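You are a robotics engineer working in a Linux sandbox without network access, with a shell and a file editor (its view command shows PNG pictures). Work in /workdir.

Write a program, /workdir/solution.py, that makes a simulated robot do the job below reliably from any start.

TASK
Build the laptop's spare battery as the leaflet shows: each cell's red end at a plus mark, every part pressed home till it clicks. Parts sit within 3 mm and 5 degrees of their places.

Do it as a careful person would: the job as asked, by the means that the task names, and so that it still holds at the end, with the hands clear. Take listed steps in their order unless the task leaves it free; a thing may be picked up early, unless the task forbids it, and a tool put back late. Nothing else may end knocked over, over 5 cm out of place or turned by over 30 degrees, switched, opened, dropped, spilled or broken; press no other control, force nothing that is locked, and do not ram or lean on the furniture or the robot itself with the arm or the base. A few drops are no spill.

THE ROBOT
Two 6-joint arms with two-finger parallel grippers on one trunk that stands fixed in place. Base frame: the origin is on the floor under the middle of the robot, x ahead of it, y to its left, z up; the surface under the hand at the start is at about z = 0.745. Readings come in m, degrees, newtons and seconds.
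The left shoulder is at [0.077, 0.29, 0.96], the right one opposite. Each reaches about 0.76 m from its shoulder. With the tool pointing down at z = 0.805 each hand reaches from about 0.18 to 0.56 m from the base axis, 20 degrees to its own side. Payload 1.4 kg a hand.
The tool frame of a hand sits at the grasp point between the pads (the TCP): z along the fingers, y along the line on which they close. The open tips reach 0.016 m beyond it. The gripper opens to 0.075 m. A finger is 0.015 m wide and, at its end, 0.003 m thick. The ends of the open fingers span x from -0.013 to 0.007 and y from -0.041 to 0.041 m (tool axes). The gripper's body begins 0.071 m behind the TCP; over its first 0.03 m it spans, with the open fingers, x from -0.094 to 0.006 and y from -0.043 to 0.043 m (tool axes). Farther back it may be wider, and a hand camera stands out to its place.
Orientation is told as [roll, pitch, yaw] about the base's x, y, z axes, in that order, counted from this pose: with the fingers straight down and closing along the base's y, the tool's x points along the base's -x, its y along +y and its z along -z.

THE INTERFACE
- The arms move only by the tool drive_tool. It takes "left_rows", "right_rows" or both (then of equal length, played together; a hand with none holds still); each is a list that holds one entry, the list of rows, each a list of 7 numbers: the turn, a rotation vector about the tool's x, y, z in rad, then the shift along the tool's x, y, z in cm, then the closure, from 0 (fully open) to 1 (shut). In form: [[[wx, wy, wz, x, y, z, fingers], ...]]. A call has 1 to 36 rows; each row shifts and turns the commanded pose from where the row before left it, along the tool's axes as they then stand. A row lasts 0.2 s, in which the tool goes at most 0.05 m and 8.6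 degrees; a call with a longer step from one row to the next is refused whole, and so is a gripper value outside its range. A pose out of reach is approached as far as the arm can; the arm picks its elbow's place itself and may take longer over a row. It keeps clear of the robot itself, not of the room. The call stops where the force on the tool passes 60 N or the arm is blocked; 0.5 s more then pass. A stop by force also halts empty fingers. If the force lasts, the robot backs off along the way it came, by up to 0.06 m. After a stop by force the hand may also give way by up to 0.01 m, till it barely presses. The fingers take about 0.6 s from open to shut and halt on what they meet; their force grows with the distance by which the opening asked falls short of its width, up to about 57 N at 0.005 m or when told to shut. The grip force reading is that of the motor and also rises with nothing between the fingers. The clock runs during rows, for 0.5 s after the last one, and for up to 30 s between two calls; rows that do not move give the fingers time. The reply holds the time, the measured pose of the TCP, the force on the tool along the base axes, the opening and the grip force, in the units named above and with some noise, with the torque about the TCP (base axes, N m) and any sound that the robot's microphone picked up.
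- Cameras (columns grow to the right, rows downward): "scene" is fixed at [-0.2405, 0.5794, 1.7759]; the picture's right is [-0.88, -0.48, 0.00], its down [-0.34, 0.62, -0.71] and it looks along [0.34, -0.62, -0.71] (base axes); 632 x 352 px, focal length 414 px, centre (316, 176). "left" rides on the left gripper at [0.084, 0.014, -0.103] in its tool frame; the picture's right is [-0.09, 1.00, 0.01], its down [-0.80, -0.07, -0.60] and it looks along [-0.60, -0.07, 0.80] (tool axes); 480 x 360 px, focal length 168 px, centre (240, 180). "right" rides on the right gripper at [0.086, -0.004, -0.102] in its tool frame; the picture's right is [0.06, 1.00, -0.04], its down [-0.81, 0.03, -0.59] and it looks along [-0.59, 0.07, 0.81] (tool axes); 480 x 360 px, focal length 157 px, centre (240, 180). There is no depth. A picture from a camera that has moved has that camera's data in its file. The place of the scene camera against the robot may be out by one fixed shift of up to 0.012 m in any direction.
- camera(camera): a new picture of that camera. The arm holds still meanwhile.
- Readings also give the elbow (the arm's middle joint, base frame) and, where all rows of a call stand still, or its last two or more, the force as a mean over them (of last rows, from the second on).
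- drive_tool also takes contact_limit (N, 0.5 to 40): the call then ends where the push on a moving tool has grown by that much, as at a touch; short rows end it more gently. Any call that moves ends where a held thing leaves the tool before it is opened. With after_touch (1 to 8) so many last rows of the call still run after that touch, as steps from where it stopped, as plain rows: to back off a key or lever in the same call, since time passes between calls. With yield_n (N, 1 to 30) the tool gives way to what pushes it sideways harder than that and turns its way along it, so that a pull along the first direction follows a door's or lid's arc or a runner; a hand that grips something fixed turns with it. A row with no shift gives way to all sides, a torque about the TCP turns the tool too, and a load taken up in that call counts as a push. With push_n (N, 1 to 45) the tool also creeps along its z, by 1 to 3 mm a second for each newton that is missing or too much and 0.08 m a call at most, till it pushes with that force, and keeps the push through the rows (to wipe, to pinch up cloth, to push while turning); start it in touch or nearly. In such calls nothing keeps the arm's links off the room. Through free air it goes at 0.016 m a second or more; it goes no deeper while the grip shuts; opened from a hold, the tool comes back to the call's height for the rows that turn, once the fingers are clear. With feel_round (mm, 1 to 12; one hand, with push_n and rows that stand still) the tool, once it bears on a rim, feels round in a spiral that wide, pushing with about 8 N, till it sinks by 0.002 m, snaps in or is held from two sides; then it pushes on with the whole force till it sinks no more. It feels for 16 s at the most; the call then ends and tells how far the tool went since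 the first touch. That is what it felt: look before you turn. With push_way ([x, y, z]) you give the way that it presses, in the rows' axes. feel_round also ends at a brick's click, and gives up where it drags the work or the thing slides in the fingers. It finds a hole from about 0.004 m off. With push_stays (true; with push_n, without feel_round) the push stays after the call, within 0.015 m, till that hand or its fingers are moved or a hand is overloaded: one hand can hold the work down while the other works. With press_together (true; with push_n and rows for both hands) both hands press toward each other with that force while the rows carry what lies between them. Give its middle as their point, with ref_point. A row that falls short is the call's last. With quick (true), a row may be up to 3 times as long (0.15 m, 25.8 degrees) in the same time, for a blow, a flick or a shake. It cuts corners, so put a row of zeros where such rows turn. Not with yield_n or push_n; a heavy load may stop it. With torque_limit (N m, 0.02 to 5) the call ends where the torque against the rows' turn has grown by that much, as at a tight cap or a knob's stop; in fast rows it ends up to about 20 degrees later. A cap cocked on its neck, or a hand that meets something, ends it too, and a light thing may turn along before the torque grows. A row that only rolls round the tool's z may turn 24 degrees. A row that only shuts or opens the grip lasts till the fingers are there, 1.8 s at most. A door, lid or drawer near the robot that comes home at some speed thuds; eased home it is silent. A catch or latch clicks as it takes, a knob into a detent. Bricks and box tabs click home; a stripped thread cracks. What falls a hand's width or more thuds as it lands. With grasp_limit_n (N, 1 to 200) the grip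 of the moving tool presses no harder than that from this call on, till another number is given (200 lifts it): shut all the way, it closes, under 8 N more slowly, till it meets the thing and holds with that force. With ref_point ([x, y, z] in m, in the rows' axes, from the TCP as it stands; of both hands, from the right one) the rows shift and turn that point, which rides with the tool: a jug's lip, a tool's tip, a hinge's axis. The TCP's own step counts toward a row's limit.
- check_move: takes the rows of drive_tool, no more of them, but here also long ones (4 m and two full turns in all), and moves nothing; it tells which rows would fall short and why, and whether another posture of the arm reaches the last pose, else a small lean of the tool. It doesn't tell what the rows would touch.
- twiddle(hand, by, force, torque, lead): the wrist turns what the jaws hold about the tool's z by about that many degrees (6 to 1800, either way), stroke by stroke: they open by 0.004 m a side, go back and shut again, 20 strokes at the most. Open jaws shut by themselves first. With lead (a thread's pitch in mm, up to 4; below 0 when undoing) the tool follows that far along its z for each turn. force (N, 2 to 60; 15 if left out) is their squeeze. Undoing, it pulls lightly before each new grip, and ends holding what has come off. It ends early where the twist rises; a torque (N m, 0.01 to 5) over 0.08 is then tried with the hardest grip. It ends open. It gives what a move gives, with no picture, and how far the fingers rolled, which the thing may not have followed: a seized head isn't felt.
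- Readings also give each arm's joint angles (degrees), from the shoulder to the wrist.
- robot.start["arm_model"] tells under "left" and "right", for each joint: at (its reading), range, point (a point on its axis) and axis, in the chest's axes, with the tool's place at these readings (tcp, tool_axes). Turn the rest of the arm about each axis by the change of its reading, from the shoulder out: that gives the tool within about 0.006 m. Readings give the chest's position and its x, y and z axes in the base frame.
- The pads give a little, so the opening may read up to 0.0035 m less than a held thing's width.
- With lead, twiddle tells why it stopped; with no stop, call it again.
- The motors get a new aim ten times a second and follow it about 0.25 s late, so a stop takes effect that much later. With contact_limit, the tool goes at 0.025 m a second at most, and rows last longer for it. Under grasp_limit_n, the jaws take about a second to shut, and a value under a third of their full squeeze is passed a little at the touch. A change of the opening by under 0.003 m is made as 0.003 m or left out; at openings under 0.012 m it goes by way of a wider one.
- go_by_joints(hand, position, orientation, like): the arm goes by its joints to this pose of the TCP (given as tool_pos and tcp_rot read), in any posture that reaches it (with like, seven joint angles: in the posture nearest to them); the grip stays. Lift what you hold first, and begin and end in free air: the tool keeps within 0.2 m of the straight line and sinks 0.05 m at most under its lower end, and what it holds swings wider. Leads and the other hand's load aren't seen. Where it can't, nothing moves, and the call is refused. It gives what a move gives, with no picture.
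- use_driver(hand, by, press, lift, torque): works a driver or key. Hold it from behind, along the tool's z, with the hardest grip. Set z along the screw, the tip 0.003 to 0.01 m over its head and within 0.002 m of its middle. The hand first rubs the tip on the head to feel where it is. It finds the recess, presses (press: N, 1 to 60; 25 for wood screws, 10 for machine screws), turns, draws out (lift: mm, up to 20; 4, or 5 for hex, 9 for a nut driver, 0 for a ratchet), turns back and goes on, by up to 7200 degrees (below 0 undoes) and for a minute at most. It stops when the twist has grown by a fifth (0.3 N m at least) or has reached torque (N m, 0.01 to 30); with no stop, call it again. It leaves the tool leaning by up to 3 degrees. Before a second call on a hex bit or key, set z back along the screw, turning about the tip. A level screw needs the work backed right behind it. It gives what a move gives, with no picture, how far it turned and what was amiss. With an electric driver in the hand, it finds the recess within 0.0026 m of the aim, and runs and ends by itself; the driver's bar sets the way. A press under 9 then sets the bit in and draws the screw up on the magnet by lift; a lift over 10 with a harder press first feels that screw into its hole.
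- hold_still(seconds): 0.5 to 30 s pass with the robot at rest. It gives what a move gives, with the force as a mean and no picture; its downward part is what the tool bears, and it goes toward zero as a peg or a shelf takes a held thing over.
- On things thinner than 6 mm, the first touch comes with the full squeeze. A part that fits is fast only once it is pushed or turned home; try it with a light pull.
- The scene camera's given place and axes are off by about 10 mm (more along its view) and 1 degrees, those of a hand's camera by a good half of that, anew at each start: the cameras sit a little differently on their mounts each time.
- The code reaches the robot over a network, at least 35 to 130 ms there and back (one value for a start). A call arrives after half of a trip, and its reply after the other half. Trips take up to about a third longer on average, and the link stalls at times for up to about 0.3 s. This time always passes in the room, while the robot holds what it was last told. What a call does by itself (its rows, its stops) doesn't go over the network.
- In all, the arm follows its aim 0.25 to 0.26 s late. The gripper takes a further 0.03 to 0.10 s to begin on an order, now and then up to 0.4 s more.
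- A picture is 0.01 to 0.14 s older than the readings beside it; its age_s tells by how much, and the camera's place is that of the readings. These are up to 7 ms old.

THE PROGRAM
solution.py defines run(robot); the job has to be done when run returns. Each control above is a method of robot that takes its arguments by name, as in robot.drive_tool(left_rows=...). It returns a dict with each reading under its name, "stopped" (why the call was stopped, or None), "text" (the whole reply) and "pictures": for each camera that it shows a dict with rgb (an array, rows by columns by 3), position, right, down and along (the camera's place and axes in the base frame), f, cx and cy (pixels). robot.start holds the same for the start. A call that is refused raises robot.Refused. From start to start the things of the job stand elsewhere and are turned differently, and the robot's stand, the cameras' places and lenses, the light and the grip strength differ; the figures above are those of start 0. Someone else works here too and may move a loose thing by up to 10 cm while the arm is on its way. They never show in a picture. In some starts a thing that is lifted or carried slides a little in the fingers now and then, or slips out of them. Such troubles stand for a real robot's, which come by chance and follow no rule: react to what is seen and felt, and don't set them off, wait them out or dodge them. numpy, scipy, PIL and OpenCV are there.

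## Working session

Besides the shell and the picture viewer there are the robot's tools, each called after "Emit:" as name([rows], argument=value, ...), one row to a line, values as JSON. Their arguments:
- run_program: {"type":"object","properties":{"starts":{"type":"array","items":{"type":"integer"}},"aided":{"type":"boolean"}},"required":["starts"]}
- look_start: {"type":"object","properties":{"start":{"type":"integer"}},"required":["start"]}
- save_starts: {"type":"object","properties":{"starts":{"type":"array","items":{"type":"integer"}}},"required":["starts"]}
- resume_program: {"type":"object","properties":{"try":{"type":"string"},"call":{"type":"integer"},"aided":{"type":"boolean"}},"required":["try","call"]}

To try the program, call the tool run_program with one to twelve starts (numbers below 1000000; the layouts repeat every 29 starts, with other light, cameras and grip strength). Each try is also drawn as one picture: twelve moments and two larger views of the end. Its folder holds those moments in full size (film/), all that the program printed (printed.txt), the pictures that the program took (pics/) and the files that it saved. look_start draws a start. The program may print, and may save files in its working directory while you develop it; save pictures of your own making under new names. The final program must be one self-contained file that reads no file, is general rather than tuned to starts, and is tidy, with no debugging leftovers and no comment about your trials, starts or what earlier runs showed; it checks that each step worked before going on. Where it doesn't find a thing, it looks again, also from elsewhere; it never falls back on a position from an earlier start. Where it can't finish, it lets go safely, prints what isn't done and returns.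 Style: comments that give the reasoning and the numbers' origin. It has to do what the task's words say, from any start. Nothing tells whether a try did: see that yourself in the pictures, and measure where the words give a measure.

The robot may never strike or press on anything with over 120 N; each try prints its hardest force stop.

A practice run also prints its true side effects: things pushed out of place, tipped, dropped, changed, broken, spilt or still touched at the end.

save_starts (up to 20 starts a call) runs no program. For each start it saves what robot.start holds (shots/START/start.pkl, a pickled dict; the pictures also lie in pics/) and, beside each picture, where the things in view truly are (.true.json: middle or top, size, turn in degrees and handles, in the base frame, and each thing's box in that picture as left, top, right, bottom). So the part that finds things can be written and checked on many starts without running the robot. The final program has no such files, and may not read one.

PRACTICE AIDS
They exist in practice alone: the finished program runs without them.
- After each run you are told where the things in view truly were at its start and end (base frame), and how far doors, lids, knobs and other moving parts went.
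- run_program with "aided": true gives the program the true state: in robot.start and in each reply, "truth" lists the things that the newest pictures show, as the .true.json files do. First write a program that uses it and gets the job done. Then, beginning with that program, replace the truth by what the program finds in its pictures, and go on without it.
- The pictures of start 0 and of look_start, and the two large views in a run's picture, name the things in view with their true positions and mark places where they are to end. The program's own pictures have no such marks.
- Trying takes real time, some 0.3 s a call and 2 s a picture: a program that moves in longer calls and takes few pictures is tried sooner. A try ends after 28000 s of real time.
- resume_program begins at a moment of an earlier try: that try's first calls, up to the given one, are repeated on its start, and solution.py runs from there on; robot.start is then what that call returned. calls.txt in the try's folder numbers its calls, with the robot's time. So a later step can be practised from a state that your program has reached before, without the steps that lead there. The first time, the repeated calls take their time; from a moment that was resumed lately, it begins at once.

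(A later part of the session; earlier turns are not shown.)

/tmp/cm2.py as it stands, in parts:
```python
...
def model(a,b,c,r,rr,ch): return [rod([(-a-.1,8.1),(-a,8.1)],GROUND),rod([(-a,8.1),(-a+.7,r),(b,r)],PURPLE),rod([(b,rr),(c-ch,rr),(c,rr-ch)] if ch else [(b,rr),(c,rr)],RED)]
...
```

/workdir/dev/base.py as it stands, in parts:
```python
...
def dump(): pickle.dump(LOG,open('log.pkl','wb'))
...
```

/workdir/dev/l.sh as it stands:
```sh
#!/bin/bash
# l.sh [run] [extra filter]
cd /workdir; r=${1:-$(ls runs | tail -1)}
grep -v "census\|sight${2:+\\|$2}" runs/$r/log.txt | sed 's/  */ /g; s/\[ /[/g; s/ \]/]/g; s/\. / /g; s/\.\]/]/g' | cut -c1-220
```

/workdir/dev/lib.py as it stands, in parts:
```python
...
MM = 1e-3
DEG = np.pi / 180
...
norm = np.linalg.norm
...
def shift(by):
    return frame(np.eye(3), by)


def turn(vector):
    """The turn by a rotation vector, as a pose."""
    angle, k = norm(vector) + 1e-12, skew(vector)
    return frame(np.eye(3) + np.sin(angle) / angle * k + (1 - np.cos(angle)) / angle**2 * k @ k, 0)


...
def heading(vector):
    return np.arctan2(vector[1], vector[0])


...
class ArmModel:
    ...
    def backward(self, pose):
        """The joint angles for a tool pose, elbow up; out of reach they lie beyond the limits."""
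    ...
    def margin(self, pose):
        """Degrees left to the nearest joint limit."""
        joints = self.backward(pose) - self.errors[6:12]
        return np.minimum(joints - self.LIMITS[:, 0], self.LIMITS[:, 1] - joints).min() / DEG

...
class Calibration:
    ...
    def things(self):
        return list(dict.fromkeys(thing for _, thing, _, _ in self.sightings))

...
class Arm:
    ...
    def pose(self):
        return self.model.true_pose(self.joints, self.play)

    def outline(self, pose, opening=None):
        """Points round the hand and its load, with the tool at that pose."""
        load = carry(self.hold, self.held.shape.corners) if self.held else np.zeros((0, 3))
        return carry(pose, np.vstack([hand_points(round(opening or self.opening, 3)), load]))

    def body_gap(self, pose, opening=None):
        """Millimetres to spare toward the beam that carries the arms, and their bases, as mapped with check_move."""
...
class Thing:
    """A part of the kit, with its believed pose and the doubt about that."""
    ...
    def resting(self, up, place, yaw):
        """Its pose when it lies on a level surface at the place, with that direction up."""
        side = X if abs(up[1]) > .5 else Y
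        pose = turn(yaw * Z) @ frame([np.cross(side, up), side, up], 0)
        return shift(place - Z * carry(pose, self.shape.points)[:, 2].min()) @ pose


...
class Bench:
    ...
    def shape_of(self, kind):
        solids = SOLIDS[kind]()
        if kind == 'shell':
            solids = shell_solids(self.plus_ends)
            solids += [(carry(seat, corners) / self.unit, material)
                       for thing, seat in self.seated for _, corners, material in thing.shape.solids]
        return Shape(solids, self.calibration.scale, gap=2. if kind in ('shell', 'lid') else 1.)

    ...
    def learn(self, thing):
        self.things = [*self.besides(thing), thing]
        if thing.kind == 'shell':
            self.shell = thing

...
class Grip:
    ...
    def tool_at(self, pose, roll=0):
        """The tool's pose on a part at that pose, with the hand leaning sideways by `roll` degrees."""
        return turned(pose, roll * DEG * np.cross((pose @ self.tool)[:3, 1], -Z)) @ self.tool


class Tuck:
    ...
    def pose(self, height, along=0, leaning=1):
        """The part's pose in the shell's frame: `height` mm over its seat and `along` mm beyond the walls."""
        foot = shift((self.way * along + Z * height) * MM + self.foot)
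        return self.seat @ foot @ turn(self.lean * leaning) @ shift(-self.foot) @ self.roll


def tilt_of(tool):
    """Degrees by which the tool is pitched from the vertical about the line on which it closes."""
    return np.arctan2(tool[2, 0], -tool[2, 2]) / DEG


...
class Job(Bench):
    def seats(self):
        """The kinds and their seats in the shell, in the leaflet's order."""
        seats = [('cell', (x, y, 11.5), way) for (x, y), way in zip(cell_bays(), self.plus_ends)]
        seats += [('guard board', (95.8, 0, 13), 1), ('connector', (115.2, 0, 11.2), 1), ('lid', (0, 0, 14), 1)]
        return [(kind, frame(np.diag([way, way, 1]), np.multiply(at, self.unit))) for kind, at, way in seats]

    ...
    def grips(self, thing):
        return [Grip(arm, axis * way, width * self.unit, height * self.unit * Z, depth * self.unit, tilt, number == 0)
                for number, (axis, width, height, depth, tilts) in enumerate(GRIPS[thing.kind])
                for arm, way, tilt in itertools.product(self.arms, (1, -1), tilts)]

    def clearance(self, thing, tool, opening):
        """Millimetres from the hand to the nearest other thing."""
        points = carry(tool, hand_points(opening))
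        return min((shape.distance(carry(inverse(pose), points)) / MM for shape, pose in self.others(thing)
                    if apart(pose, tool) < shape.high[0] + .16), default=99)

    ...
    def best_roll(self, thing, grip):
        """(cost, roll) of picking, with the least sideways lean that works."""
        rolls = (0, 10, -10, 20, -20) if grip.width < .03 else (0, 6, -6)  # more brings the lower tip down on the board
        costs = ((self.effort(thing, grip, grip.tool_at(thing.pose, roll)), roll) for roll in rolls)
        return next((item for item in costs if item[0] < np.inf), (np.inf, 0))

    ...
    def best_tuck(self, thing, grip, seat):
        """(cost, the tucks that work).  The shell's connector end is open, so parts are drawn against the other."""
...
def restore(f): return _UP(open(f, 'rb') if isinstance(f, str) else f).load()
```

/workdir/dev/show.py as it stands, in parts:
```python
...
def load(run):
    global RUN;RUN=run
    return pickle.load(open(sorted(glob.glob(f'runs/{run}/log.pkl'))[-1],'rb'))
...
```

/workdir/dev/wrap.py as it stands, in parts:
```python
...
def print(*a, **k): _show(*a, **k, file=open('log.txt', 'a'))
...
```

```bash
cd /workdir && dev/l.sh 039_start15 "  z \| watch\| held\|  dip\| grip" | awk '/===== cell/{f=1} f' | cut -c1-130; python3 - <<'E'
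import pickle,numpy as np
L=[e for e in pickle.load(open('runs/039_start15/log.pkl','rb')) if e[0] not in('view','fit')]
last={}
for n,(name,k,r) in enumerate(L):
    for t in r.get('truth',[]):
        if t['name'][-4:] in(' lid','hell') or 'teal' in t['name']:
            c=np.array(t['centre'])
            if t['name'] not in last or np.linalg.norm(c-last[t['name']])>.003: print(n,t['name'],t['centre'],t['yaw']);last[t['name']]=c
E
```

```text
===== cell call 75 t 0
PLAN cell 0.58 7.77 left [0 1 0] 0.04 0 False
 over [-1 0 0] [10 -7 0.6 2.6 0.1 18.9] TRUE [2.7 0 22.2] yaw -1 tilt 17 sh 765 1
 drawn [-2.6 -0.6 8.6] [-0.2 -0.7 -0.7] TRUE [-1.2 -0.3 12.2] yaw -1 tilt 17 sh 765 1
 low [-5.4 0.1 4.9] [-2.5 2.5 3] TRUE [-0.5 -0.8 9.2] yaw 1 tilt 16 sh 765 1
 level [10 0.1 0 -4.4 -0.4 4.1] [-1 0.5 3.1] TRUE [-0.5 -0.8 9.2] yaw 1 tilt 17 sh 765 1
 lies cell [-0.3 -0.7 0.9 4.6 -0.5 3.4] TRUE [-0.3 0.7 9.2] yaw 0 tilt 62 sh 765 1
TROUBLE 126 the cell lies askew
PLAN cell 7.68 9.46 left [0 -1 0] 20.07 0 False
 over [1 0 0] [10 6.9 -0.8 -1.6 -0.3 19.6] TRUE [-0.2 -1.2 19.2] yaw -1 tilt 74 sh 765 1
 drawn [1.1 0 10.2] [-0.7 2.4 1.3] TRUE [0.8 -0.2 10.2] yaw 0 tilt 74 sh 765 1
 low [5.9 1.6 10.8] [-0.4 -0.4 2] TRUE [0.4 -0.7 11.2] yaw 1 tilt 75 sh 765 1
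 level [9.8 0.4 0.2 4.9 1.5 9.2] [1.4 -0.7 5.6] TRUE [0.7 0.8 10.2] yaw 0 tilt 74 sh 765 1
 over [-1 0 0] [9.7 -7.1 0.7 1.8 -0.5 21.1] TRUE [2.7 0 23.2] yaw 0 tilt 74 sh 765 1
 drawn [-3 0.7 12.7] [1.5 -1.2 -0.5] TRUE [-0.4 1.7 14.2] yaw 0 tilt 74 sh 765 1
 low [-4.2 1.1 6.4] [-0.2 1.1 3] TRUE [-0.4 1.7 9.2] yaw 0 tilt 75 sh 765 1
 level [9.7 0.5 0.1 -5.2 1 5.6] [-1.9 0.5 4.5] TRUE [0.6 1.8 9.2] yaw 0 tilt 74 sh 765 1
 lies cell [0 1.9 -0.8 -1.1 0.3 6.8] TRUE [-0.2 -0.3 8.2] yaw 0 tilt 43 sh 767 0
 touch -0.0 [-0.1 0.6 0.1 5 -0.3 -7.5] TRUE [-0.2 -0.3 7.2] yaw 0 tilt 47 sh 767 0
 push 12 [0.4 0.4 10.2] TRUE [-0.2 -0.3 3.2] yaw 0 tilt 48 sh 767 0
 [213] ['heard: snap']
 push 22 [-0.1 -0.2 19.9] TRUE [-0.2 -0.3 0.2] yaw 0 tilt 48 sh 767 0
===== cell call 218 t 0
PLAN cell 1.24 8.16 left [0 -1 0] 10.02 0 False
 over [1 0 0] [10.2 7.3 -0.6 -1.7 0.8 21.8] TRUE [-2.2 1 20.2] yaw 0 tilt 21 sh 767 0
 drawn [2.3 -0.2 10.5] [-2.5 0.8 0.1] TRUE [0.8 1.2 10.2] yaw 1 tilt 21 sh 767 0
 low [3.5 0.7 7.2] [-1.2 0.9 2.2] TRUE [-0.1 0.1 7.2] yaw 0 tilt 19 sh 767 0
 level [10.1 0 0 2.9 0.5 6.2] [-0.3 0.3 4.6] TRUE [-0.1 0.1 6.2] yaw 0 tilt 19 sh 767 0
 lies cell [-0.2 1.3 0.5 0.1 0 6.6] TRUE [-0.1 0.1 8.2] yaw 1 tilt 28 sh 765 1
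 touch -0.0 [0.3 0.4 0.2 4.8 -1.3 -8.4] TRUE [-0.1 0.1 7.2] yaw 1 tilt 28 sh 765 1
 push 12 [-0.1 0.1 8.2] TRUE [-0.1 0.1 3.2] yaw 1 tilt 35 sh 765 1
 push 22 [0.2 0.3 20.8] TRUE [-0.1 0.1 3.2] yaw 1 tilt 35 sh 765 1
 lies cell [-0.5 -4.2 0.7 -0.3 0 3.3] TRUE [-0.1 0.1 3.2] yaw 1 tilt 35 sh 765 1
 touch 19.6 [0.3 0.4 0.4 3.8 0.3 -3.6] TRUE [-0.1 0.1 3.2] yaw 1 tilt 35 sh 765 1
 [293] ['heard: snap']
 push 12 [-0.9 -0.1 10.4] TRUE [-0.1 0.1 1.2] yaw 1 tilt 35 sh 765 1
===== cell call 298 t 0
PLAN cell 4.57 13.46 left [0 -1 0] 20.06 -10 False
 over [1 0 0] [9.5 6.9 -0.6 -2.1 -1.7 16.7] TRUE [-1.2 -1.1 16.2] yaw 0 tilt 15 sh 765 1
 drawn [1.4 0.5 11.1] [-3.5 2.8 0.9] TRUE [1.6 2.1 11.2] yaw 0 tilt 15 sh 765 1
 low [3 -1.5 6.2] [-3 2.1 3.3] TRUE [-0.3 0.9 7.2] yaw 0 tilt 13 sh 765 1
 level [9.6 0 -0.2 1.7 -1.7 5.1] [-1.6 0.9 4.6] TRUE [-0.3 0.9 7.2] yaw 0 tilt 13 sh 765 1
TROUBLE 351 the cell is not where it was
PLAN cell 4.81 13.02 left [0 -1 0] 19.28 0 False
TROUBLE 415 the shell is not where it was
PLAN cell 7.19 -1.17 left [0 -1 0] -1.15 10 False
 over [1 0 0] [-0.2 6.9 0 -2.4 -0.3 22.4] TRUE [-0.9 0.3 23.2] yaw 0 tilt 45 sh 767 0
 drawn [2.6 0 8.3] [-0.1 1.4 -0.3] TRUE [0.1 0.5 9.2] yaw 0 tilt 45 sh 767 0
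 low [3.6 0.3 4.8] [0.8 0.3 4.6] TRUE [0.1 0.5 6.2] yaw 0 tilt 45 sh 767 0
 level [-0.8 -0.1 -0.1 4.2 0.1 4.2] [-0.4 0 4.7] TRUE [0.1 0.5 6.2] yaw 0 tilt 44 sh 767 1
 lies cell [0.2 2.2 -0.2 -0.8 0 6] TRUE [0.2 -0.5 6.2] yaw -1 tilt 45 sh 767 0
 touch -0.0 [0.1 0.2 0 -0.3 -0.9 -5.2] TRUE [0.2 -0.5 6.2] yaw -1 tilt 46 sh 767 0
 [475] ['heard: snap']
 push 12 [0.7 0.3 7.3] TRUE [0.2 -0.5 0.2] yaw -1 tilt 54 sh 767 0
===== cell call 480 t 0
PLAN cell 0.64 -2.46 left [0 1 0] 0.04 0 False
TROUBLE 483 the cell is not where it was
PLAN cell 1.32 -2.14 left [0 1 0] -9.81 0 False
 over [1 0 0] [-0.2 7.1 -0.1 -1.5 -0.4 21.1] TRUE [0.3 -1.3 18.2] yaw 1 tilt 28 sh 767 0
 drawn [1.2 -0.2 12.1] [2.6 -0.3 -1] TRUE [0.1 -0.3 9.2] yaw 1 tilt 28 sh 767 0
 low [3.1 -0.9 7.4] [-1.6 -0.8 3.5] TRUE [0.3 -1.3 4.2] yaw 1 tilt 27 sh 769 2
 level [-0.6 0.1 -0.3 2.9 -1 7.1] [-1 -0.3 3.8] TRUE [-1 0.5 5.2] yaw 1 tilt 27 sh 768 1
 lies cell [0 1.4 0.9 -0.9 0 5.9] TRUE [-0.9 -0.5 6.2] yaw 1 tilt 28 sh 767 0
 touch -0.0 [-0.1 0 0.2 -1.3 0.3 -5.9] TRUE [-0.9 -0.5 6.2] yaw 1 tilt 30 sh 767 0
 push 12 [0.1 0 11.1] TRUE [-0.7 -1.5 5.2] yaw 1 tilt 32 sh 767 1
 [542] ['heard: snap']
 push 22 [-1.3 0.8 17.9] TRUE [0.1 -0.3 -2.8] yaw 1 tilt 34 sh 768 13
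===== cell call 547 t 0
PLAN cell inf 3.06 left [0 1 0] -29.66 0 False
TROUBLE 547 no hand can take the cell where it lies
PLAN cell inf 3.06 left [0 1 0] -29.66 0 False
TROUBLE 547 no hand can take the cell where it lies
PLAN cell inf 3.06 left [0 1 0] -29.66 0 False
TROUBLE 547 no hand can take the cell where it lies
PLAN cell inf 3.06 left [0 1 0] -29.66 0 False
TROUBLE 547 no hand can take the cell where it lies
Stopped: no hand can take the cell where it lies Not fitted: cell, cell, guard board, connector, lid
cpu 68 call 548 t 725
0 battery lid [0.493, -0.303, 0.764] 165.0
0 teal battery work board [0.5, 0.049, 0.751] -95.0
0 battery shell [0.54, 0.047, 0.765] -95.0
112 battery shell [0.541, 0.054, 0.765] -95.0
122 battery shell [0.539, 0.053, 0.768] -95.0
123 battery shell [0.54, 0.053, 0.765] -95.0
162 battery shell [0.54, 0.047, 0.765] -96.0
189 battery shell [0.54, 0.051, 0.765] -95.0
198 battery shell [0.539, 0.053, 0.767] -95.0
253 battery shell [0.54, 0.05, 0.767] -94.0
262 battery shell [0.537, 0.051, 0.765] -94.0
361 battery shell [0.537, 0.051, 0.768] -94.0
370 battery lid [0.475, -0.268, 0.764] 165.0
371 teal battery work board [0.483, 0.083, 0.751] -96.0
371 battery shell [0.504, 0.116, 0.767] -98.0
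394 battery shell [0.501, 0.12, 0.77] -98.0
395 battery shell [0.501, 0.12, 0.776] -98.0
398 battery shell [0.504, 0.118, 0.775] -98.0
400 battery shell [0.504, 0.116, 0.772] -98.0
401 battery shell [0.503, 0.115, 0.769] -98.0
428 battery shell [0.501, 0.116, 0.767] -99.0
451 battery shell [0.501, 0.112, 0.767] -99.0
518 battery shell [0.501, 0.109, 0.767] -99.0
542 battery shell [0.497, 0.109, 0.768] -99.0
```

```bash
cd /workdir && python3 -m dev.c 039_start15 347 371 | cut -c1-150; grep " watch 35\| watch 36\| census 35\| census 36" runs/039_start15/log.txt | cut -c1-100 | head -14; python3 -m dev.show 039_start15 351,370 1.3
```

```text
347 l  3 [  5.8   1.1 -20.9] 463.3 [544.5   4.8 793.1] [-7.2, 17.1, 87.5] 0.0234 [0.2, -0.7, -0.4] ([0.546, -0.001, 0.775], -94.0, 45)
348 l  2 [  4.    0.7 -14.5] 464.2 [537.3   6.7 806.3] [-6.1, 16.6, 87.8] 0.0234 [2.8, -1.0, 0.1] ([0.546, -0.001, 0.775], -94.0, 57)
349 l  2 [  3.8  -1.5 -13. ] 465.2 [534.4   7.2 818.2] [-5.7, 16.4, 87.8] 0.0234 [-0.1, -0.1, -1.3] ([0.546, -0.001, 0.775], -94.0, 57)
350 l  30 [25.2 29.4 77.6] 471.8 [497.5  29.6 776.7] [-12.0, -22.9, -85.0] 0.0234 [1.4, -0.3, 10.3] ([0.546, -0.001, 0.775], -93.0, 57)
352 l  7 [-19.1  14.3 -18.3] 474.3 [498.2  28.8 777.7] [-12.0, -23.7, -84.9] 0.0234 [0.1, 0.7, 5.7] ([0.546, -0.001, 0.775], -93.0, 57)
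353 l  6 [-6.2  4.7 -6. ] 476.1 [499.1  29.2 778.1] [-11.7, -23.9, -84.9] 0.0234 [-0.1, 0.2, 4.9] ([0.546, -0.001, 0.775], -93.0, 57)
354 l  6 [ 12.5 -33.4 -12.5] 477.8 [497.6  32.3 779. ] [-12.0, -23.6, -86.2] 0.0238 [-1.6, -0.7, -0.8] ([0.546, -0.001, 0.775], -93.0, 57)
355 l  6 [ 13.2 -27.4  -5.1] 479.6 [495.6  31.9 780. ] [-11.5, -23.8, -87.7] 0.0241 [10.8, -5.6, -2.0] ([0.546, -0.001, 0.775], -93.0, 57)
356 l  6 [-0.4 -0.2 -1. ] 481.3 [495.2  31.7 780.2] [-11.4, -23.8, -87.9] 0.0245 [10.1, -5.8, -3.7] ([0.546, -0.001, 0.776], -93.0, 57)
357 l  6 [-0.1 -0.1 -0.3] 483.2 [495.6  32.8 779.9] [-11.5, -23.6, -87.7] 0.0245 [2.3, -3.7, -4.0] ([0.546, -0.001, 0.776], -93.0, 57)
358 l  6 [ 0.1 -0.   0.2] 485.0 [495.3  32.  780.5] [-11.7, -23.5, -87.8] 0.0245 [6.0, -4.8, -3.0] ([0.546, -0.001, 0.776], -93.0, 57)
359 l  6 [-0.2 -0.1 -0.4] 486.7 [495.3  32.1 780.8] [-11.6, -23.5, -87.8] 0.0245 [7.9, -4.0, -3.0] ([0.546, -0.001, 0.776], -93.0, 57)
360 l  6 [-0.1 -0.1 -0.3] 488.5 [495.   32.4 781.2] [-11.5, -23.5, -87.8] 0.0245 [7.9, -4.3, -3.6] ([0.546, -0.001, 0.777], -93.0, 57)
361 l  6 [-0.1 -0.1 -0.3] 490.5 [494.5  31.4 781.2] [-11.5, -23.4, -87.9] 0.0241 [2.0, -2.8, -3.6] ([0.546, -0.001, 0.777], -93.0, 57)
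362 l  6 [-0.  -0.  -0.1] 492.2 [495.   32.6 781.6] [-11.5, -23.4, -87.9] 0.0245 [6.3, -4.6, -3.0] ([0.546, -0.001, 0.777], -93.0, 57)
363 l  6 [-0.1 -0.1 -0.3] 494.0 [495.2  32.9 781.8] [-11.4, -23.5, -87.9] 0.0241 [9.7, -4.8, -3.0] ([0.546, -0.001, 0.777], -93.0, 57)
364 l  6 [-0.1 -0.1 -0.2] 495.8 [495.3  33.  782.4] [-11.4, -23.4, -87.9] 0.0241 [9.9, -4.6, -3.0] ([0.546, -0.001, 0.777], -93.0, 57)
365 l  6 [-0.2 -0.1 -0.4] 497.6 [495.7  33.2 783.1] [-11.3, -23.4, -87.8] 0.0245 [13.8, -5.8, -3.2] ([0.546, 0.0, 0.778], -93.0, 57)
366 l  6 [-0.2 -0.1 -0.5] 499.4 [495.   32.7 782.9] [-11.4, -23.4, -88.0] 0.0241 [8.6, -5.2, -2.7] ([0.546, 0.0, 0.778], -93.0, 57)
367 l  6 [ 0. -0. -0.] 501.1 [494.8  32.9 782.9] [-11.4, -23.4, -87.8] 0.0245 [6.1, -3.1, -3.2] ([0.546, 0.0, 0.778], -93.0, 57)
368 l  6 [ 0. -0. -0.] 502.9 [495.4  33.1 783.9] [-11.5, -23.3, -87.7] 0.0241 [12.4, -6.5, -4.4] ([0.546, 0.0, 0.778], -93.0, 57)
369 l  6 [-0.3 -0.1 -0.6] 504.7 [495.6  34.1 783.3] [-11.5, -23.3, -87.8] 0.0241 [3.6, -2.7, -3.7] ([0.546, 0.0, 0.778], -93.0, 57)
370 l  21 [ 369.3  136.1 -295.3] 509.4 [ 293.9  458.5 1000.4] [0.8, 1.8, 4.8] 0.0234 [0.0, -0.4, 0.0] ([0.369, 0.351, 0.763], 21.0, 27)
371 r  22 [-203.7  398.1  138.9] 514.4 [483.1 -38.6 934.4] [10.0, -19.7, 10.0] 0.0749 [-0.8, -1.1, -0.1] ([0.509, 0.064, 0.777], -98.0, 55)
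 watch 351 shell 0.65 0.81 [-1.  -0.5  0.1 -1.4 -4.2 -3.3]
 watch 351 cell 0.69 0.01 [ 0.  -1.3  1.6 -0.1 -3.3 -1.6]
 watch 351 cell 0.72 0.03 [ 0.  -0.6  0.9 -0.4 -3.9 -1.9]
```

View /workdir/v/a.png

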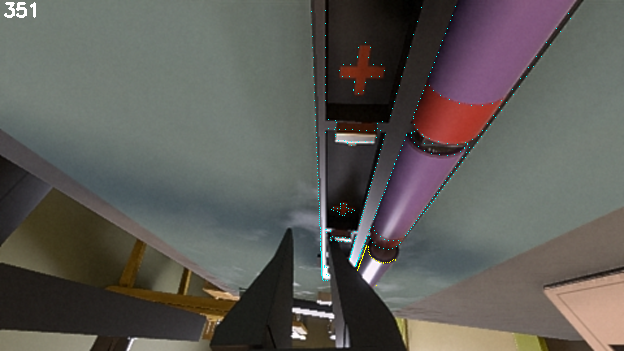

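```bash
cd /workdir && ls dev shots | tr '\n' ' '; ls shots/13; grep -l "job.plan\|\.plan(" dev/*.py | grep -v lib; grep -h "^left \|^right " runs/039_*/log.txt | sed 's/  */ /g' | cut -c1-150 | head -16
```

```text
dev: aid.py b.py base.py build.sh c.py cal.pkl cm.py cu.py cu2.py drop.py e1.py e2.py e3.py e4.py e5.py e6.py ed.py esf.py ev.py ev2.py ev3.py ev4.py fing.pkl fitm.py fr.py fr2.py hv.py jf.py kin.py kk.py ks.py ks2.py ks3.py l.sh lib.py mont.py resume.sh s.sh sh.pkl show.py t.py t1.py t10.py t2.py t3.py t4.py t5.py t6.py t7.py t8.py t9.py tb.py tr.py trk.py wrap.py x1.py x2.py x3.py x4.py x5.py x6.py x7.py x_sync.py  shots: 0 1 10 11 12 13 14 15 16 17 18 19 2 3 4 5 6 7 8 9 pics
start.pkl
dev/t1.py
dev/x1.py
dev/x2.py
left [ 0.2 0. -0.1 -0.5 -2.6 4.6 0. -0.2 -0.2 2. -0.5 -0.9 0.8 -0.2 6. 10.3 4.1 -0.2] 95.57 761.79 763.8
right [-0.4 0. -0.4 3.6 -4.5 1.4 0.3 -0.3 0.2 1.7 1.2 -0.6 1.3 0.1 6.1 7.9 3.5 -0.1] 95.58 759.0 760.46
left [ 0.4 -0.1 -0.4 1.8 3.5 -0.2 0. -0.4 -0.1 -2.7 -0.7 4.9 1. -0.2 6.4 8.6 4.2 -0.1] 92.28 761.13 763.96
right [-0.2 0.2 -0.4 2.8 -3.1 -5.8 -1.2 -0.4 0.2 -0.4 0.8 -1.7 1.4 0.1 5.9 9.6 4.2 -0.1] 92.21 758.82 761.05
left [ 0.2 -0.1 -0.2 -3.9 -0.4 6.1 0. -0.2 0. 1.4 -0.5 0.8 1.3 0. 6.3 9.2 4. -0.1] 97.51 746.45 749.51
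right [ 0.4 0.3 0. -4. 0.9 0.7 1. -0.3 0.2 -1.8 -0.1 0. 2. -0.1 11.1 8.9 4.2 -0.1] 96.92 743.77 744.33
left [ 0.8 0.7 0.1 0.6 -4.5 3. 0. -0.1 0. 1.4 -1. 1.5 1.3 0. 7.2 9.3 3.6 -0.2] 96.12 763.78 766.31
right [-0.3 -0.1 -0.6 -4.4 -0.5 8.4 1.9 -0.5 0. -2.5 1.5 2.3 1.2 -0.1 7.6 10.2 4.2 -0.1] 95.76 763.03 764.43
left [ 0.7 -0.2 0. 0.6 -4.5 -1.2 0. -0.3 0.2 -1. -1.9 -4.8 1.1 0. 5.8 8.1 3.9 -0.1] 100.17 751.26 754.02
right [ 0.2 0.3 0. 4.1 0. 9.1 0. 0. -0.2 1.3 2.3 0. 1.3 -0.2 6.6 10.7 4.5 -0.1] 100.19 750.28 753.02
left [ 0.3 0.4 0.2 0.9 0.2 -0.7 0. -0.2 0.4 -2.4 0.3 -1. 1.2 0. 5.7 9.7 4. -0.1] 94.02 746.67 748.31
right [-0.2 0.4 0.4 -2.3 3.1 9.6 -1.4 0.3 0.3 2.1 1.1 -0.5 0.8 0.1 8. 8.1 4.4 -0.2] 93.74 748.15 749.53
left [-0.1 0. -0.2 4.7 -0.2 4.6 0. -0.2 -0.1 -0.3 0.5 2.8 1.1 -0.1 6.7 10.2 4.2 -0.1] 100.88 762.82 766.91
right [ -0.6 0.9 -0.4 3.2 -0.8 -10.6 0.6 -0.4 0.2 -2.3 -1. -3.5 1. 0. 6.1 9.3 4.5 -0.1] 100.62 762.64 766.7
left [-0.3 -0.1 -0.2 -2.6 2.4 -0.5 0. -0.2 0.3 -1.1 -1.9 2.3 1.1 0. 5.3 9.4 4.4 -0.1] 95.85 756.87 758.74
right [ 0. 0. -0.2 -0.9 -6.3 11.1 -0.3 -0.1 -0.2 0.3 0.4 -2.6 1.3 -0.1 8.5 9.9 4.7 -0.1] 95.82 757.48 759.6
```

```bash
cd /workdir && cat > dev/lay.py <<'E'
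import json,glob,pickle,re
import numpy as np
def layout(s):
    out=[]
    def add(T):
        for t in T:
            c=np.array(t['centre'])
            if ('battery' in t['name'] or 'guard' in t['name']) and not any(o['name']==t['name'] and (t['name'][-4:]!='cell' or np.linalg.norm(c-o['centre'])<.01 or sum(x['name']==t['name'] for x in out)==6) for o in out): out.append(t)
    for f in glob.glob(f'shots/{s}/pics/*.true.json'):
        T=json.load(open(f));add(T if isinstance(T,list) else T['things'])
    for f in sorted(glob.glob(f'runs/*_start{s}/log.pkl'))[::-1]:
        if len(out)>=12: break
        for e in pickle.load(open(f,'rb'))[:3000]:
            if e[0] in('camera','start'): add(e[2].get('truth',[]))
    return out
if __name__=='__main__':
    L={s:layout(s) for s in range(20)};pickle.dump(L,open('dev/lay.pkl','wb'))
    for s,T in L.items():
        g=lambda n:next(((int(t['centre'][0]*1e3),int(t['centre'][1]*1e3),int(t['yaw']),int(t.get('tilt',0))) for t in T if n in t['name']),None)
        C=np.array([t['centre'][:2] for t in T if 'cell' in t['name']]);d=np.linalg.norm(C-(.06,.3),axis=1)
        print(s,'sh',g('shell')[:3],'gu',g('guard'),'co',g('conn'),'lid',g('lid')[:3],'cells',d.min().round(2),d.max().round(2))
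E
python3 -m dev.lay
```

```text
0 sh (414, -24, -94) gu (375, -304, 49, 0) co (265, -253, 106, 90) lid (447, -357, -84) cells 0.27 0.46
1 sh (485, 5, -94) gu (306, -281, 109, 0) co (414, -219, -144, 90) lid (499, -262, 78) cells 0.32 0.48
2 sh (446, -57, -85) gu (266, -407, -145, 102) co (348, -292, -34, 90) lid (483, -359, 175) cells 0.23 0.48
3 sh (515, 45, -93) gu (335, -288, -21, 0) co (358, -229, -67, 90) lid (529, -218, -103) cells 0.31 0.53
4 sh (407, 25, -89) gu (257, -218, 61, 0) co (320, -226, -20, 90) lid (413, -291, -99) cells 0.23 0.45
5 sh (375, -79, -93) gu (253, -441, 130, 0) co (230, -330, 0, 90) lid (421, -411, 96) cells 0.19 0.44
6 sh (377, -37, -91) gu (249, -358, 147, 0) co (217, -320, 111, 90) lid (385, -273, -41) cells 0.19 0.39
7 sh (369, -113, -92) gu (180, -415, 3, 0) co (228, -380, 125, 90) lid (384, -425, -9) cells 0.23 0.45
8 sh (465, 15, -91) gu (319, -292, -141, 0) co (394, -208, 84, 90) lid (543, -316, -96) cells 0.25 0.48
9 sh (416, -68, -94) gu (446, -289, -22, 0) co (211, -358, 166, 90) lid (459, -409, -24) cells 0.27 0.49
10 sh (482, -30, -95) gu (361, -375, 164, 0) co (288, -285, -112, 90) lid (498, -287, 162) cells 0.3 0.56
11 sh (493, -20, -91) gu (397, -317, 81, 0) co (442, -259, 46, 90) lid (558, -296, -118) cells 0.27 0.47
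12 sh (455, 89, -84) gu (324, -239, 153, 0) co (567, -197, -80, 90) lid (553, -128, -167) cells 0.21 0.46
13 sh (383, -78, -97) gu (336, -295, -14, 0) co (179, -374, 66, 90) lid (456, -335, -138) cells 0.2 0.44
14 sh (413, -131, -95) gu (312, -448, 72, 0) co (234, -340, 14, 90) lid (422, -417, 53) cells 0.32 0.5
15 sh (540, 47, -95) gu (340, -241, -22, 0) co (497, -196, 84, 90) lid (493, -303, 165) cells 0.33 0.57
16 sh (384, -68, -93) gu (311, -259, 99, 0) co (217, -277, 59, 90) lid (430, -375, -145) cells 0.18 0.41
17 sh (458, -51, -85) gu (308, -296, 76, 0) co (343, -264, -163, 90) lid (536, -262, 69) cells 0.2 0.43
18 sh (449, 46, -85) gu (323, -157, -2, 0) co (381, -347, 61, 90) lid (405, -234, 24) cells 0.21 0.42
19 sh (392, -17, -92) gu (360, -303, 129, 0) co None lid (419, -277, -81) cells 0.19 0.44
```

```bash
cd /workdir && cat > dev/feas.py <<'E'
from dev.lib import *
import dev.lib as lib, pickle, sys
lib.note=lambda *a:0
np.set_printoptions(suppress=True,linewidth=200,precision=0)
class R: start=pickle.load(open('shots/0/start.pkl','rb'))
def make(x,y,yaw,seed=None,board=.757):
    j=Job(R);j.calibration.board=board;j.calibration.scale=.97;j.failed_grips=[]
    if seed is not None:
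        g=np.random.default_rng(seed)
        for a in j.arms: a.model.errors[6:12]+=g.normal(size=6)*np.array([1,.3,.3,2,1.3,2.5])*DEG
    j.jig=shift([x,y,board])@turn(yaw*DEG*Z);j.learn(Thing('shell',j.shape_of('shell'),j.jig));return j
def put(j,kind,x,y,yaw,up=Z):
    t=Thing(kind,j.shape_of(kind),np.eye(4));t.pose=t.resting(up,np.array([x,y,j.board]),yaw*DEG);return t
if __name__=='__main__':
    for x,y,yaw in((.54,.047,-95),(.55,0,-84),(.56,-.05,-90),(.52,.09,-85),(.5,-.13,-97),(.36,-.13,-90),(.36,.09,-85)):
      for seed in (1,2):
        j=make(x,y,yaw,seed,.75);o=[]
        for kind,seat in j.seats():
            t=put(j,kind,.3,0,0);c=[(j.best_tuck(t,g,seat)[0],g.arm.side[0]) for g in j.grips(t)]
            o.append('%.0f/%.0f'%tuple(min(v for v,s in c if s==a) for a in 'lr'))
        print(x,y,yaw,*o)
    j=make(.5,0,-90)
    print('cell: feasible yaws of 12')
    for y in(.1,.2,.3,.4): print(y,[sum(min(j.best_roll(t,g)[0] for g in j.grips(t)[:14])<np.inf for t in (put(j,'cell',x,y,a) for a in range(0,180,15))).item() for x in(.22,.25,.55,.58,.6,.63)])
    j=make(.38,-.08,-90)
    print('connector')
    for y in(-.25,-.3,-.375,-.43): print(y,[sum(min(j.best_roll(t,g)[0] for g in j.grips(t) if g.arm.sign<0)<np.inf for t in (put(j,'connector',x,y,a,X) for a in range(0,180,15))).item() for x in(.17,.18,.19,.2,.21,.22)])
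E
time python3 -m dev.feas
```

```text
0.54 0.047 -95 6/inf 8/inf 9/13 4/inf 4/inf 7/11 inf/11 17/8 5/inf
0.54 0.047 -95 6/inf 8/inf 9/13 4/inf 4/inf 6/11 inf/11 16/9 5/inf
0.55 0 -84 6/inf 14/13 inf/8 6/16 11/9 inf/8 inf/10 inf/12 inf/inf
0.55 0 -84 5/inf 11/14 inf/8 6/inf 11/10 inf/8 inf/10 inf/12 inf/inf
0.56 -0.05 -90 10/16 16/10 inf/8 7/16 16/9 inf/4 inf/8 inf/4 inf/7
0.56 -0.05 -90 10/inf 15/11 inf/8 6/inf 13/9 inf/5 inf/8 inf/4 inf/7
0.52 0.09 -85 4/inf 5/inf 9/12 3/inf 4/inf 8/10 inf/9 12/6 5/inf
0.52 0.09 -85 4/inf 4/inf 7/13 3/inf 4/inf 8/11 inf/10 12/7 4/inf
0.5 -0.13 -97 11/8 inf/4 inf/3 8/5 inf/3 inf/3 inf/7 inf/4 inf/4
0.5 -0.13 -97 11/8 17/4 inf/3 7/5 inf/3 inf/3 inf/7 inf/4 inf/4
0.36 -0.13 -90 4/3 6/3 12/3 4/3 5/3 9/3 inf/7 inf/4 7/3
0.36 -0.13 -90 4/3 6/3 12/3 4/3 5/3 9/3 inf/7 inf/4 6/3
0.36 0.09 -85 3/12 3/6 3/4 3/9 3/5 3/4 8/7 4/4 4/4
0.36 0.09 -85 3/12 3/6 3/4 3/9 3/5 3/4 11/7 4/4 4/4
cell: feasible yaws of 12
0.1 [12, 12, 12, 12, 12, 12]
0.2 [12, 12, 12, 12, 12, 12]
0.3 [12, 12, 12, 12, 12, 12]
0.4 [12, 12, 12, 12, 12, 12]
connectorTraceback (most recent call last):
  File "<frozen runpy>", line 203, in _run_module_as_main
  File "<frozen runpy>", line 88, in _run_code
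  File "/workdir/dev/feas.py", line 27, in <module>
    for y in(-.25,-.3,-.375,-.43): print(y,[sum(min(j.best_roll(t,g)[0] for g in j.grips(t) if g.arm.sign<0)<np.inf for t in (put(j,'connector',x,y,a,X) for a in range(0,180,15))).item() for x in(.17,.18,.19,.2,.21,.22)])
                                            ^^^^^^^^^^^^^^^^^^^^^^^^^^^^^^^^^^^^^^^^^^^^^^^^^^^^^^^^^^^^^^^^^^^^^^^^^^^^^^^^^^^^^^^^^^^^^^^^^^^^^^^^^^^^^^^^^^^^^^^^^^^^^^^^^^^^^^^^^^^^
AttributeError: 'int' object has no attribute 'item'

real	0m23.770s
user	0m23.819s
sys	0m0.084s
```

```bash
cd /workdir && cat > /tmp/a.py <<'E'
from dev.feas import *
j=restore('runs/039_start15/state547.pkl');j.failed_grips=[]
kind,seat=j.seats()[len(j.seated)]
for t in j.things:
    print(t.kind,t.pose[:3,3]/MM,np.round(heading(t.pose[:3,0])/DEG),t.pose[2,:3]*100, min(j.best_roll(t,g)[0] for g in j.grips(t)) if t.kind=='cell' else '')
j=make(.38,-.08,-90)
for y in(-.25,-.3,-.375,-.43): print(y,[int(sum(min(j.best_roll(t,g)[0] for g in j.grips(t) if g.arm.sign<0)<np.inf for t in (put(j,'connector',x,y,a,X) for a in range(0,180,15)))) for x in(.17,.18,.19,.2,.21,.22)])
E
PYTHONPATH=. python3 /tmp/a.py
```

```text
Traceback (most recent call last):
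  File "/tmp/a.py", line 1, in <module>
    from dev.feas import *
  File "/workdir/dev/feas.py", line 1, in <module>
    from dev.lib import *
  File "/workdir/dev/lib.py", line 15, in <module>
    import cv2
ModuleNotFoundError: No module named 'cv2'
```

```bash
cd /workdir && cp /tmp/a.py dev/q.py && python3 -m dev.q
```

```text
cell [599. 207. 759.] -29.0 [ -0.  -0. 100.] inf
cell [447. 402. 759.] 177.0 [  0.  -0. 100.] 0.6404912380540932
lid [ 489. -311.  759.] 164.0 [ -0.  -2. 100.] 
guard board [ 336. -247.  761.] -23.0 [  1.   0. 100.] 
connector [ 493. -203.  757.] 84.0 [100.  -0.   1.] 
cell [540.  -7. 768.] -95.0 [ -1.  -3. 100.] 4.5035523417858965
cell [523. 131. 759.] -99.0 [ -1.   0. 100.] inf
shell [498. 102. 754.] -99.0 [  1.   0. 100.] 
cell [583. 238. 756.] -30.0 [  0.  -0. 100.] inf
cell [432. 474. 758.] 176.0 [ -2.   0. 100.] 0.6734602754139281
-0.25 [0, 5, 12, 12, 12, 12]
-0.3 [0, 5, 12, 12, 12, 12]
-0.375 [0, 5, 12, 12, 12, 12]
-0.43 [0, 5, 12, 12, 12, 12]
```

```bash
cd /workdir && cat > dev/q.py <<'E'
from dev.feas import *
j=restore('runs/039_start15/state547.pkl');j.failed_grips=[]
t=j.things[-2];print(j.jig[:3,3]/MM)
for g in j.grips(t)[:14]:
    tool=g.tool_at(t.pose);a=g.arm
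    print(round(tilt_of(tool)),np.array([a.model.margin(tool),a.body_gap(tool),a.outline(tool)[:,0].max()/MM,j.clearance(t,tool,.022)]),a.model.backward(tool)/DEG)
E
python3 -m dev.q
```

```text
[538.  39. 753.]
-30 [ 47. 254. 639.  -1.] [  4.  51.  83.  18.  78. -22.]
-20 [ 29. 265. 657.  -1.] [  6.  59.  64.  38.  82. -22.]
-10 [ -1. 281. 673.  -1.] [  7.  74.  34.  62.  86. -22.]
0 [-21. 301. 687.  -1.] [  8.  85.  14.  81.  90. -21.]
10 [-21. 317. 698.  -1.] [ 10.  86.  14.  89.  93. -20.]
20 [-21. 337. 707.  -2.] [ 10.  88.  14.  97.  96. -18.]
30 [-21. 358. 713.  -3.] [ 11.  90.  14. 104.  99. -16.]
-30 [-49. 362. 747.  -5.] [  9.  86.  14. 108. 100. 162.]
-20 [-46. 344. 735.  -4.] [  8.  85.  14. 100.  97. 159.]
-10 [-44. 328. 720.  -3.] [  6.  75.  32.  82.  94. 157.]
0 [-42. 314. 700.  -2.] [  5.  60.  64.  57.  90. 155.]
10 [-41. 303. 684.  -3.] [  3.  52.  82.  37.  85. 154.]
20 [-40. 294. 665.  -3.] [  1.  47.  95.  19.  81. 153.]
30 [-41. 288. 644.  -3.] [ -0.  46. 106.   1.  76. 154.]
```

```bash
cd /workdir && grep "PLAN cell" runs/03[369]_*/log.txt | sed 's/\[.*\]//; s/runs.//; s/.log.txt:PLAN cell//' | awk '$6!=0 || $7=="True"' | grep -v inf; grep -c "PLAN cell" runs/03[369]_*/log.txt | awk -F: '{s+=$2} END{print s}'; dev/l.sh 039_start13 "  z \| watch .* shell" | awk '/===== cell call 223/{f=1} /===== cell call 362/{f=0} f' | cut -c1-130 | head -32; dev/l.sh 039_start7 "  z \| watch .* shell" | grep -B6 -A6 "TROUBLE 687"
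```

```text
033_start11 0.69 14.7 left  -0.04 0 True
033_start11 1.12 14.0 left  -9.89 0 True
033_start2 3.27 5.11 right  0.15 10 False
033_start2 4.67 4.67 right  -9.99 20 False
033_start2 0.79 13.33 left  0.05 0 True
033_start5 5.09 5.81 right  0.1 20 False
033_start5 0.53 13.96 left  0.1 0 True
033_start5 0.72 13.81 left  0.0 0 True
033_start5 3.06 15.03 left  20.01 0 True
033_start5 5.16 4.09 right  -10.17 -20 False
033_start6 4.12 4.36 left  8.71 -10 False
033_start6 0.48 14.74 left  0.62 0 True
033_start8 4.25 7.44 left  -0.15 -10 False
033_start9 5.47 3.69 right  -10.01 20 False
033_start9 0.48 12.44 left  0.29 0 True
036_start2 3.35 5.05 right  0.13 10 False
036_start2 4.74 4.33 right  -10.05 20 False
036_start2 0.79 13.64 left  0.01 0 True
036_start5 0.83 14.5 left  -0.43 0 True
036_start5 0.87 15.05 left  -9.66 0 True
036_start5 3.59 15.48 left  20.0 0 True
036_start6 5.92 4.05 left  -1.12 -20 False
036_start6 8.82 4.46 left  9.33 -10 False
036_start6 0.55 14.71 left  0.16 0 True
036_start7 2.78 4.79 right  0.1 10 False
036_start8 4.25 7.53 left  -0.12 -10 False
036_start9 5.56 3.73 right  -10.01 20 False
036_start9 0.52 12.96 left  0.01 0 True
039_start10 1.16 11.84 left  0.01 0 True
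039_start10 4.56 16.09 left  -29.88 0 True
039_start13 0.94 14.32 left  -9.72 0 True
039_start14 3.41 5.42 right  0.08 10 False
039_start15 4.57 13.46 left  20.06 -10 False
039_start15 7.19 -1.17 left  -1.15 10 False
039_start16 4.49 4.24 left  -0.77 -10 False
039_start16 6.46 5.64 left  -20.0 10 False
039_start17 7.02 4.91 right  -20.22 10 False
039_start17 6.39 3.57 right  0.23 10 False
039_start17 0.57 13.2 left  -0.21 0 True
039_start17 3.68 12.69 left  9.56 0 True
039_start7 2.82 4.75 right  0.87 10 False
039_start7 0.98 12.58 left  -0.53 0 True
039_start7 1.23 13.19 left  10.03 0 True
177
===== cell call 223 t 0
PLAN cell 2.89 8.09 left [0 1 0] -19.87 0 False
 watch 227 cell 0.95 0.9 [0 0 -0.1 -2.4 -0.9 -0.6]
 watch 230 cell 0.85 0.9 [0 -0.5 0.1 -0.4 -0.2 -0.8]
 grip 16.8 17.64 [0 -0.2 0.3 -0.3 0.4 0]
 held 238 0.76 0.78 0.78 0 [0 0 -0.2 -0.9 0 -0.5]
 held 242 0.25 0.35 0.38 0 [0 0 0.1 0.3 0 -0.1]
 held 245 0.35 0.3 0.48 0 [0 0 0.1 0 0 0]
 over [-1 0 0] [0.2 -7.1 0 3 1.4 20.9] TRUE [4.8 2.5 22.3] yaw 0 tilt 12 sh 756 0
 dip 12.86 [1.8 1.1 10.3] [2.9 -2.9 -0.6] TRUE [3.9 1.3 11.3] yaw 0 tilt 13 sh 756 0
 drawn [-2.5 -0.6 7.7] [0.7 -1.4 0.5] TRUE [-0.1 0.9 9.3] yaw 0 tilt 12 sh 756 0
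 low [-2.5 0.5 6.5] [-2.4 2.6 1.2] TRUE [-0.1 0.9 8.3] yaw 0 tilt 10 sh 756 0
 level [-0.5 0.5 -0.1 -2.8 -0.3 5.5] [-0.7 1.9 3.8] TRUE [-0.1 0.9 7.3] yaw 0 tilt 10 sh 756 0
 watch 278 cell 0.99 0.88 [0.5 1.2 0.2 1 -0.1 4.2]
 lies cell [0 1 0.3 0.6 0.3 10] TRUE [0 -0.1 8.3] yaw 1 tilt 33 sh 756 0
TROUBLE 278 the cell lies askew
PLAN cell 1.45 3.42 right [0 -1 0] -0.89 0 False
 watch 281 cell 1.0 0.88 [-0.7 -0.6 -0.1 0.9 0 1.9]
 watch 284 cell 0.99 0.86 [-0.1 -0.2 0.1 0.9 0.4 -0.5]
 grip 16.5 17.64 [-0.2 0.1 -0.1 0.7 0.3 0.7]
 held 293 0.9 0.92 0.96 0 [0 -0.5 0.1 0 0.3 -0.2]
 held 296 0.96 0.96 0.98 0 [0 -0.3 -0.1 0.1 0 0]
 held 299 0.97 0.97 0.96 0 [0 0 0 0 0 0]
 over [1 0 0] [-0.2 7 0 -2 -0.6 22.5] TRUE [-3.9 -0.6 20.3] yaw 1 tilt 34 sh 756 0
 dip 12.86 [-1.5 -0.2 15.7] [-1.6 -1.6 3.8] TRUE [-3.9 -0.6 13.3] yaw 1 tilt 35 sh 756 0
 drawn [-0.4 1 15.2] [-1 0.7 3.8] TRUE [-4 0.4 12.3] yaw 1 tilt 35 sh 756 0
 low [0.3 0.9 16.7] [-4 -1.3 8.2] TRUE [-3.9 -0.6 14.3] yaw 0 tilt 34 sh 756 0
 level [0.1 0 0.4 -2.7 0.3 19.6] [-0.7 0.2 3.9] TRUE [-4 0.4 17.3] yaw 1 tilt 34 sh 756 0
 held 319 0.93 0.93 0.94 0 [0 0.1 0.2 0 0 -0.1]
 held 322 0.92 0.93 0.94 0 [0 0 0.2 0.1 0 -0.1]
 over [-1 0 0] [-0.2 -7.1 0.3 1.8 -0.4 21.8] TRUE [0.2 -1.1 18.3] yaw 0 tilt 34 sh 756 0
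 dip 12.86 [1.7 -0.6 11.5] [-1.2 -0.9 0] TRUE [0.2 -1.1 8.3] yaw 0 tilt 34 sh 756 0
 held 667 0.78 0.84 0.84 0 [0 0.1 0 0.1 0 -0.4]
 identify 682 connector [9 8 7.7 7.7] [0 -1 0] [379.8 -192.3 765.2]
 identify 684 connector [17.1 13.1 12.2 11] [0 -1 0] [381.2 -191.9 764.8]
PLAN connector 10.55 35.68 right [1 0 0] -10.36 0 True
 watch 687 connector 0 0.0 [0.3 0.6 0 -0.9 0.8 0.9]
 watch 687 connector 0 0.0 [1.3 0.9 -0.1 -0.8 1.1 0.9]
TROUBLE 687 the connector is not where it was
 identify 691 connector [14.2 11.7 8.8 8.8] [0 0 1] [262.2 -49.3 766.7]
 identify 693 connector [30.7 24.3 18.5 17.6] [0 0 1] [262 -49.2 766.9]
PLAN connector 1.47 4.17 right [0 -1 0] 0.22 0 False
 watch 696 connector 1.0 0.68 [-0.1 0 -0.4 -0.1 0.8 0]
 watch 699 connector 1.0 0.68 [-0.1 0 0 0.1 -0.1 -0.1]
 grip 20.2 21.08 [0.1 0 0.2 0.2 0.1 0.1]
```

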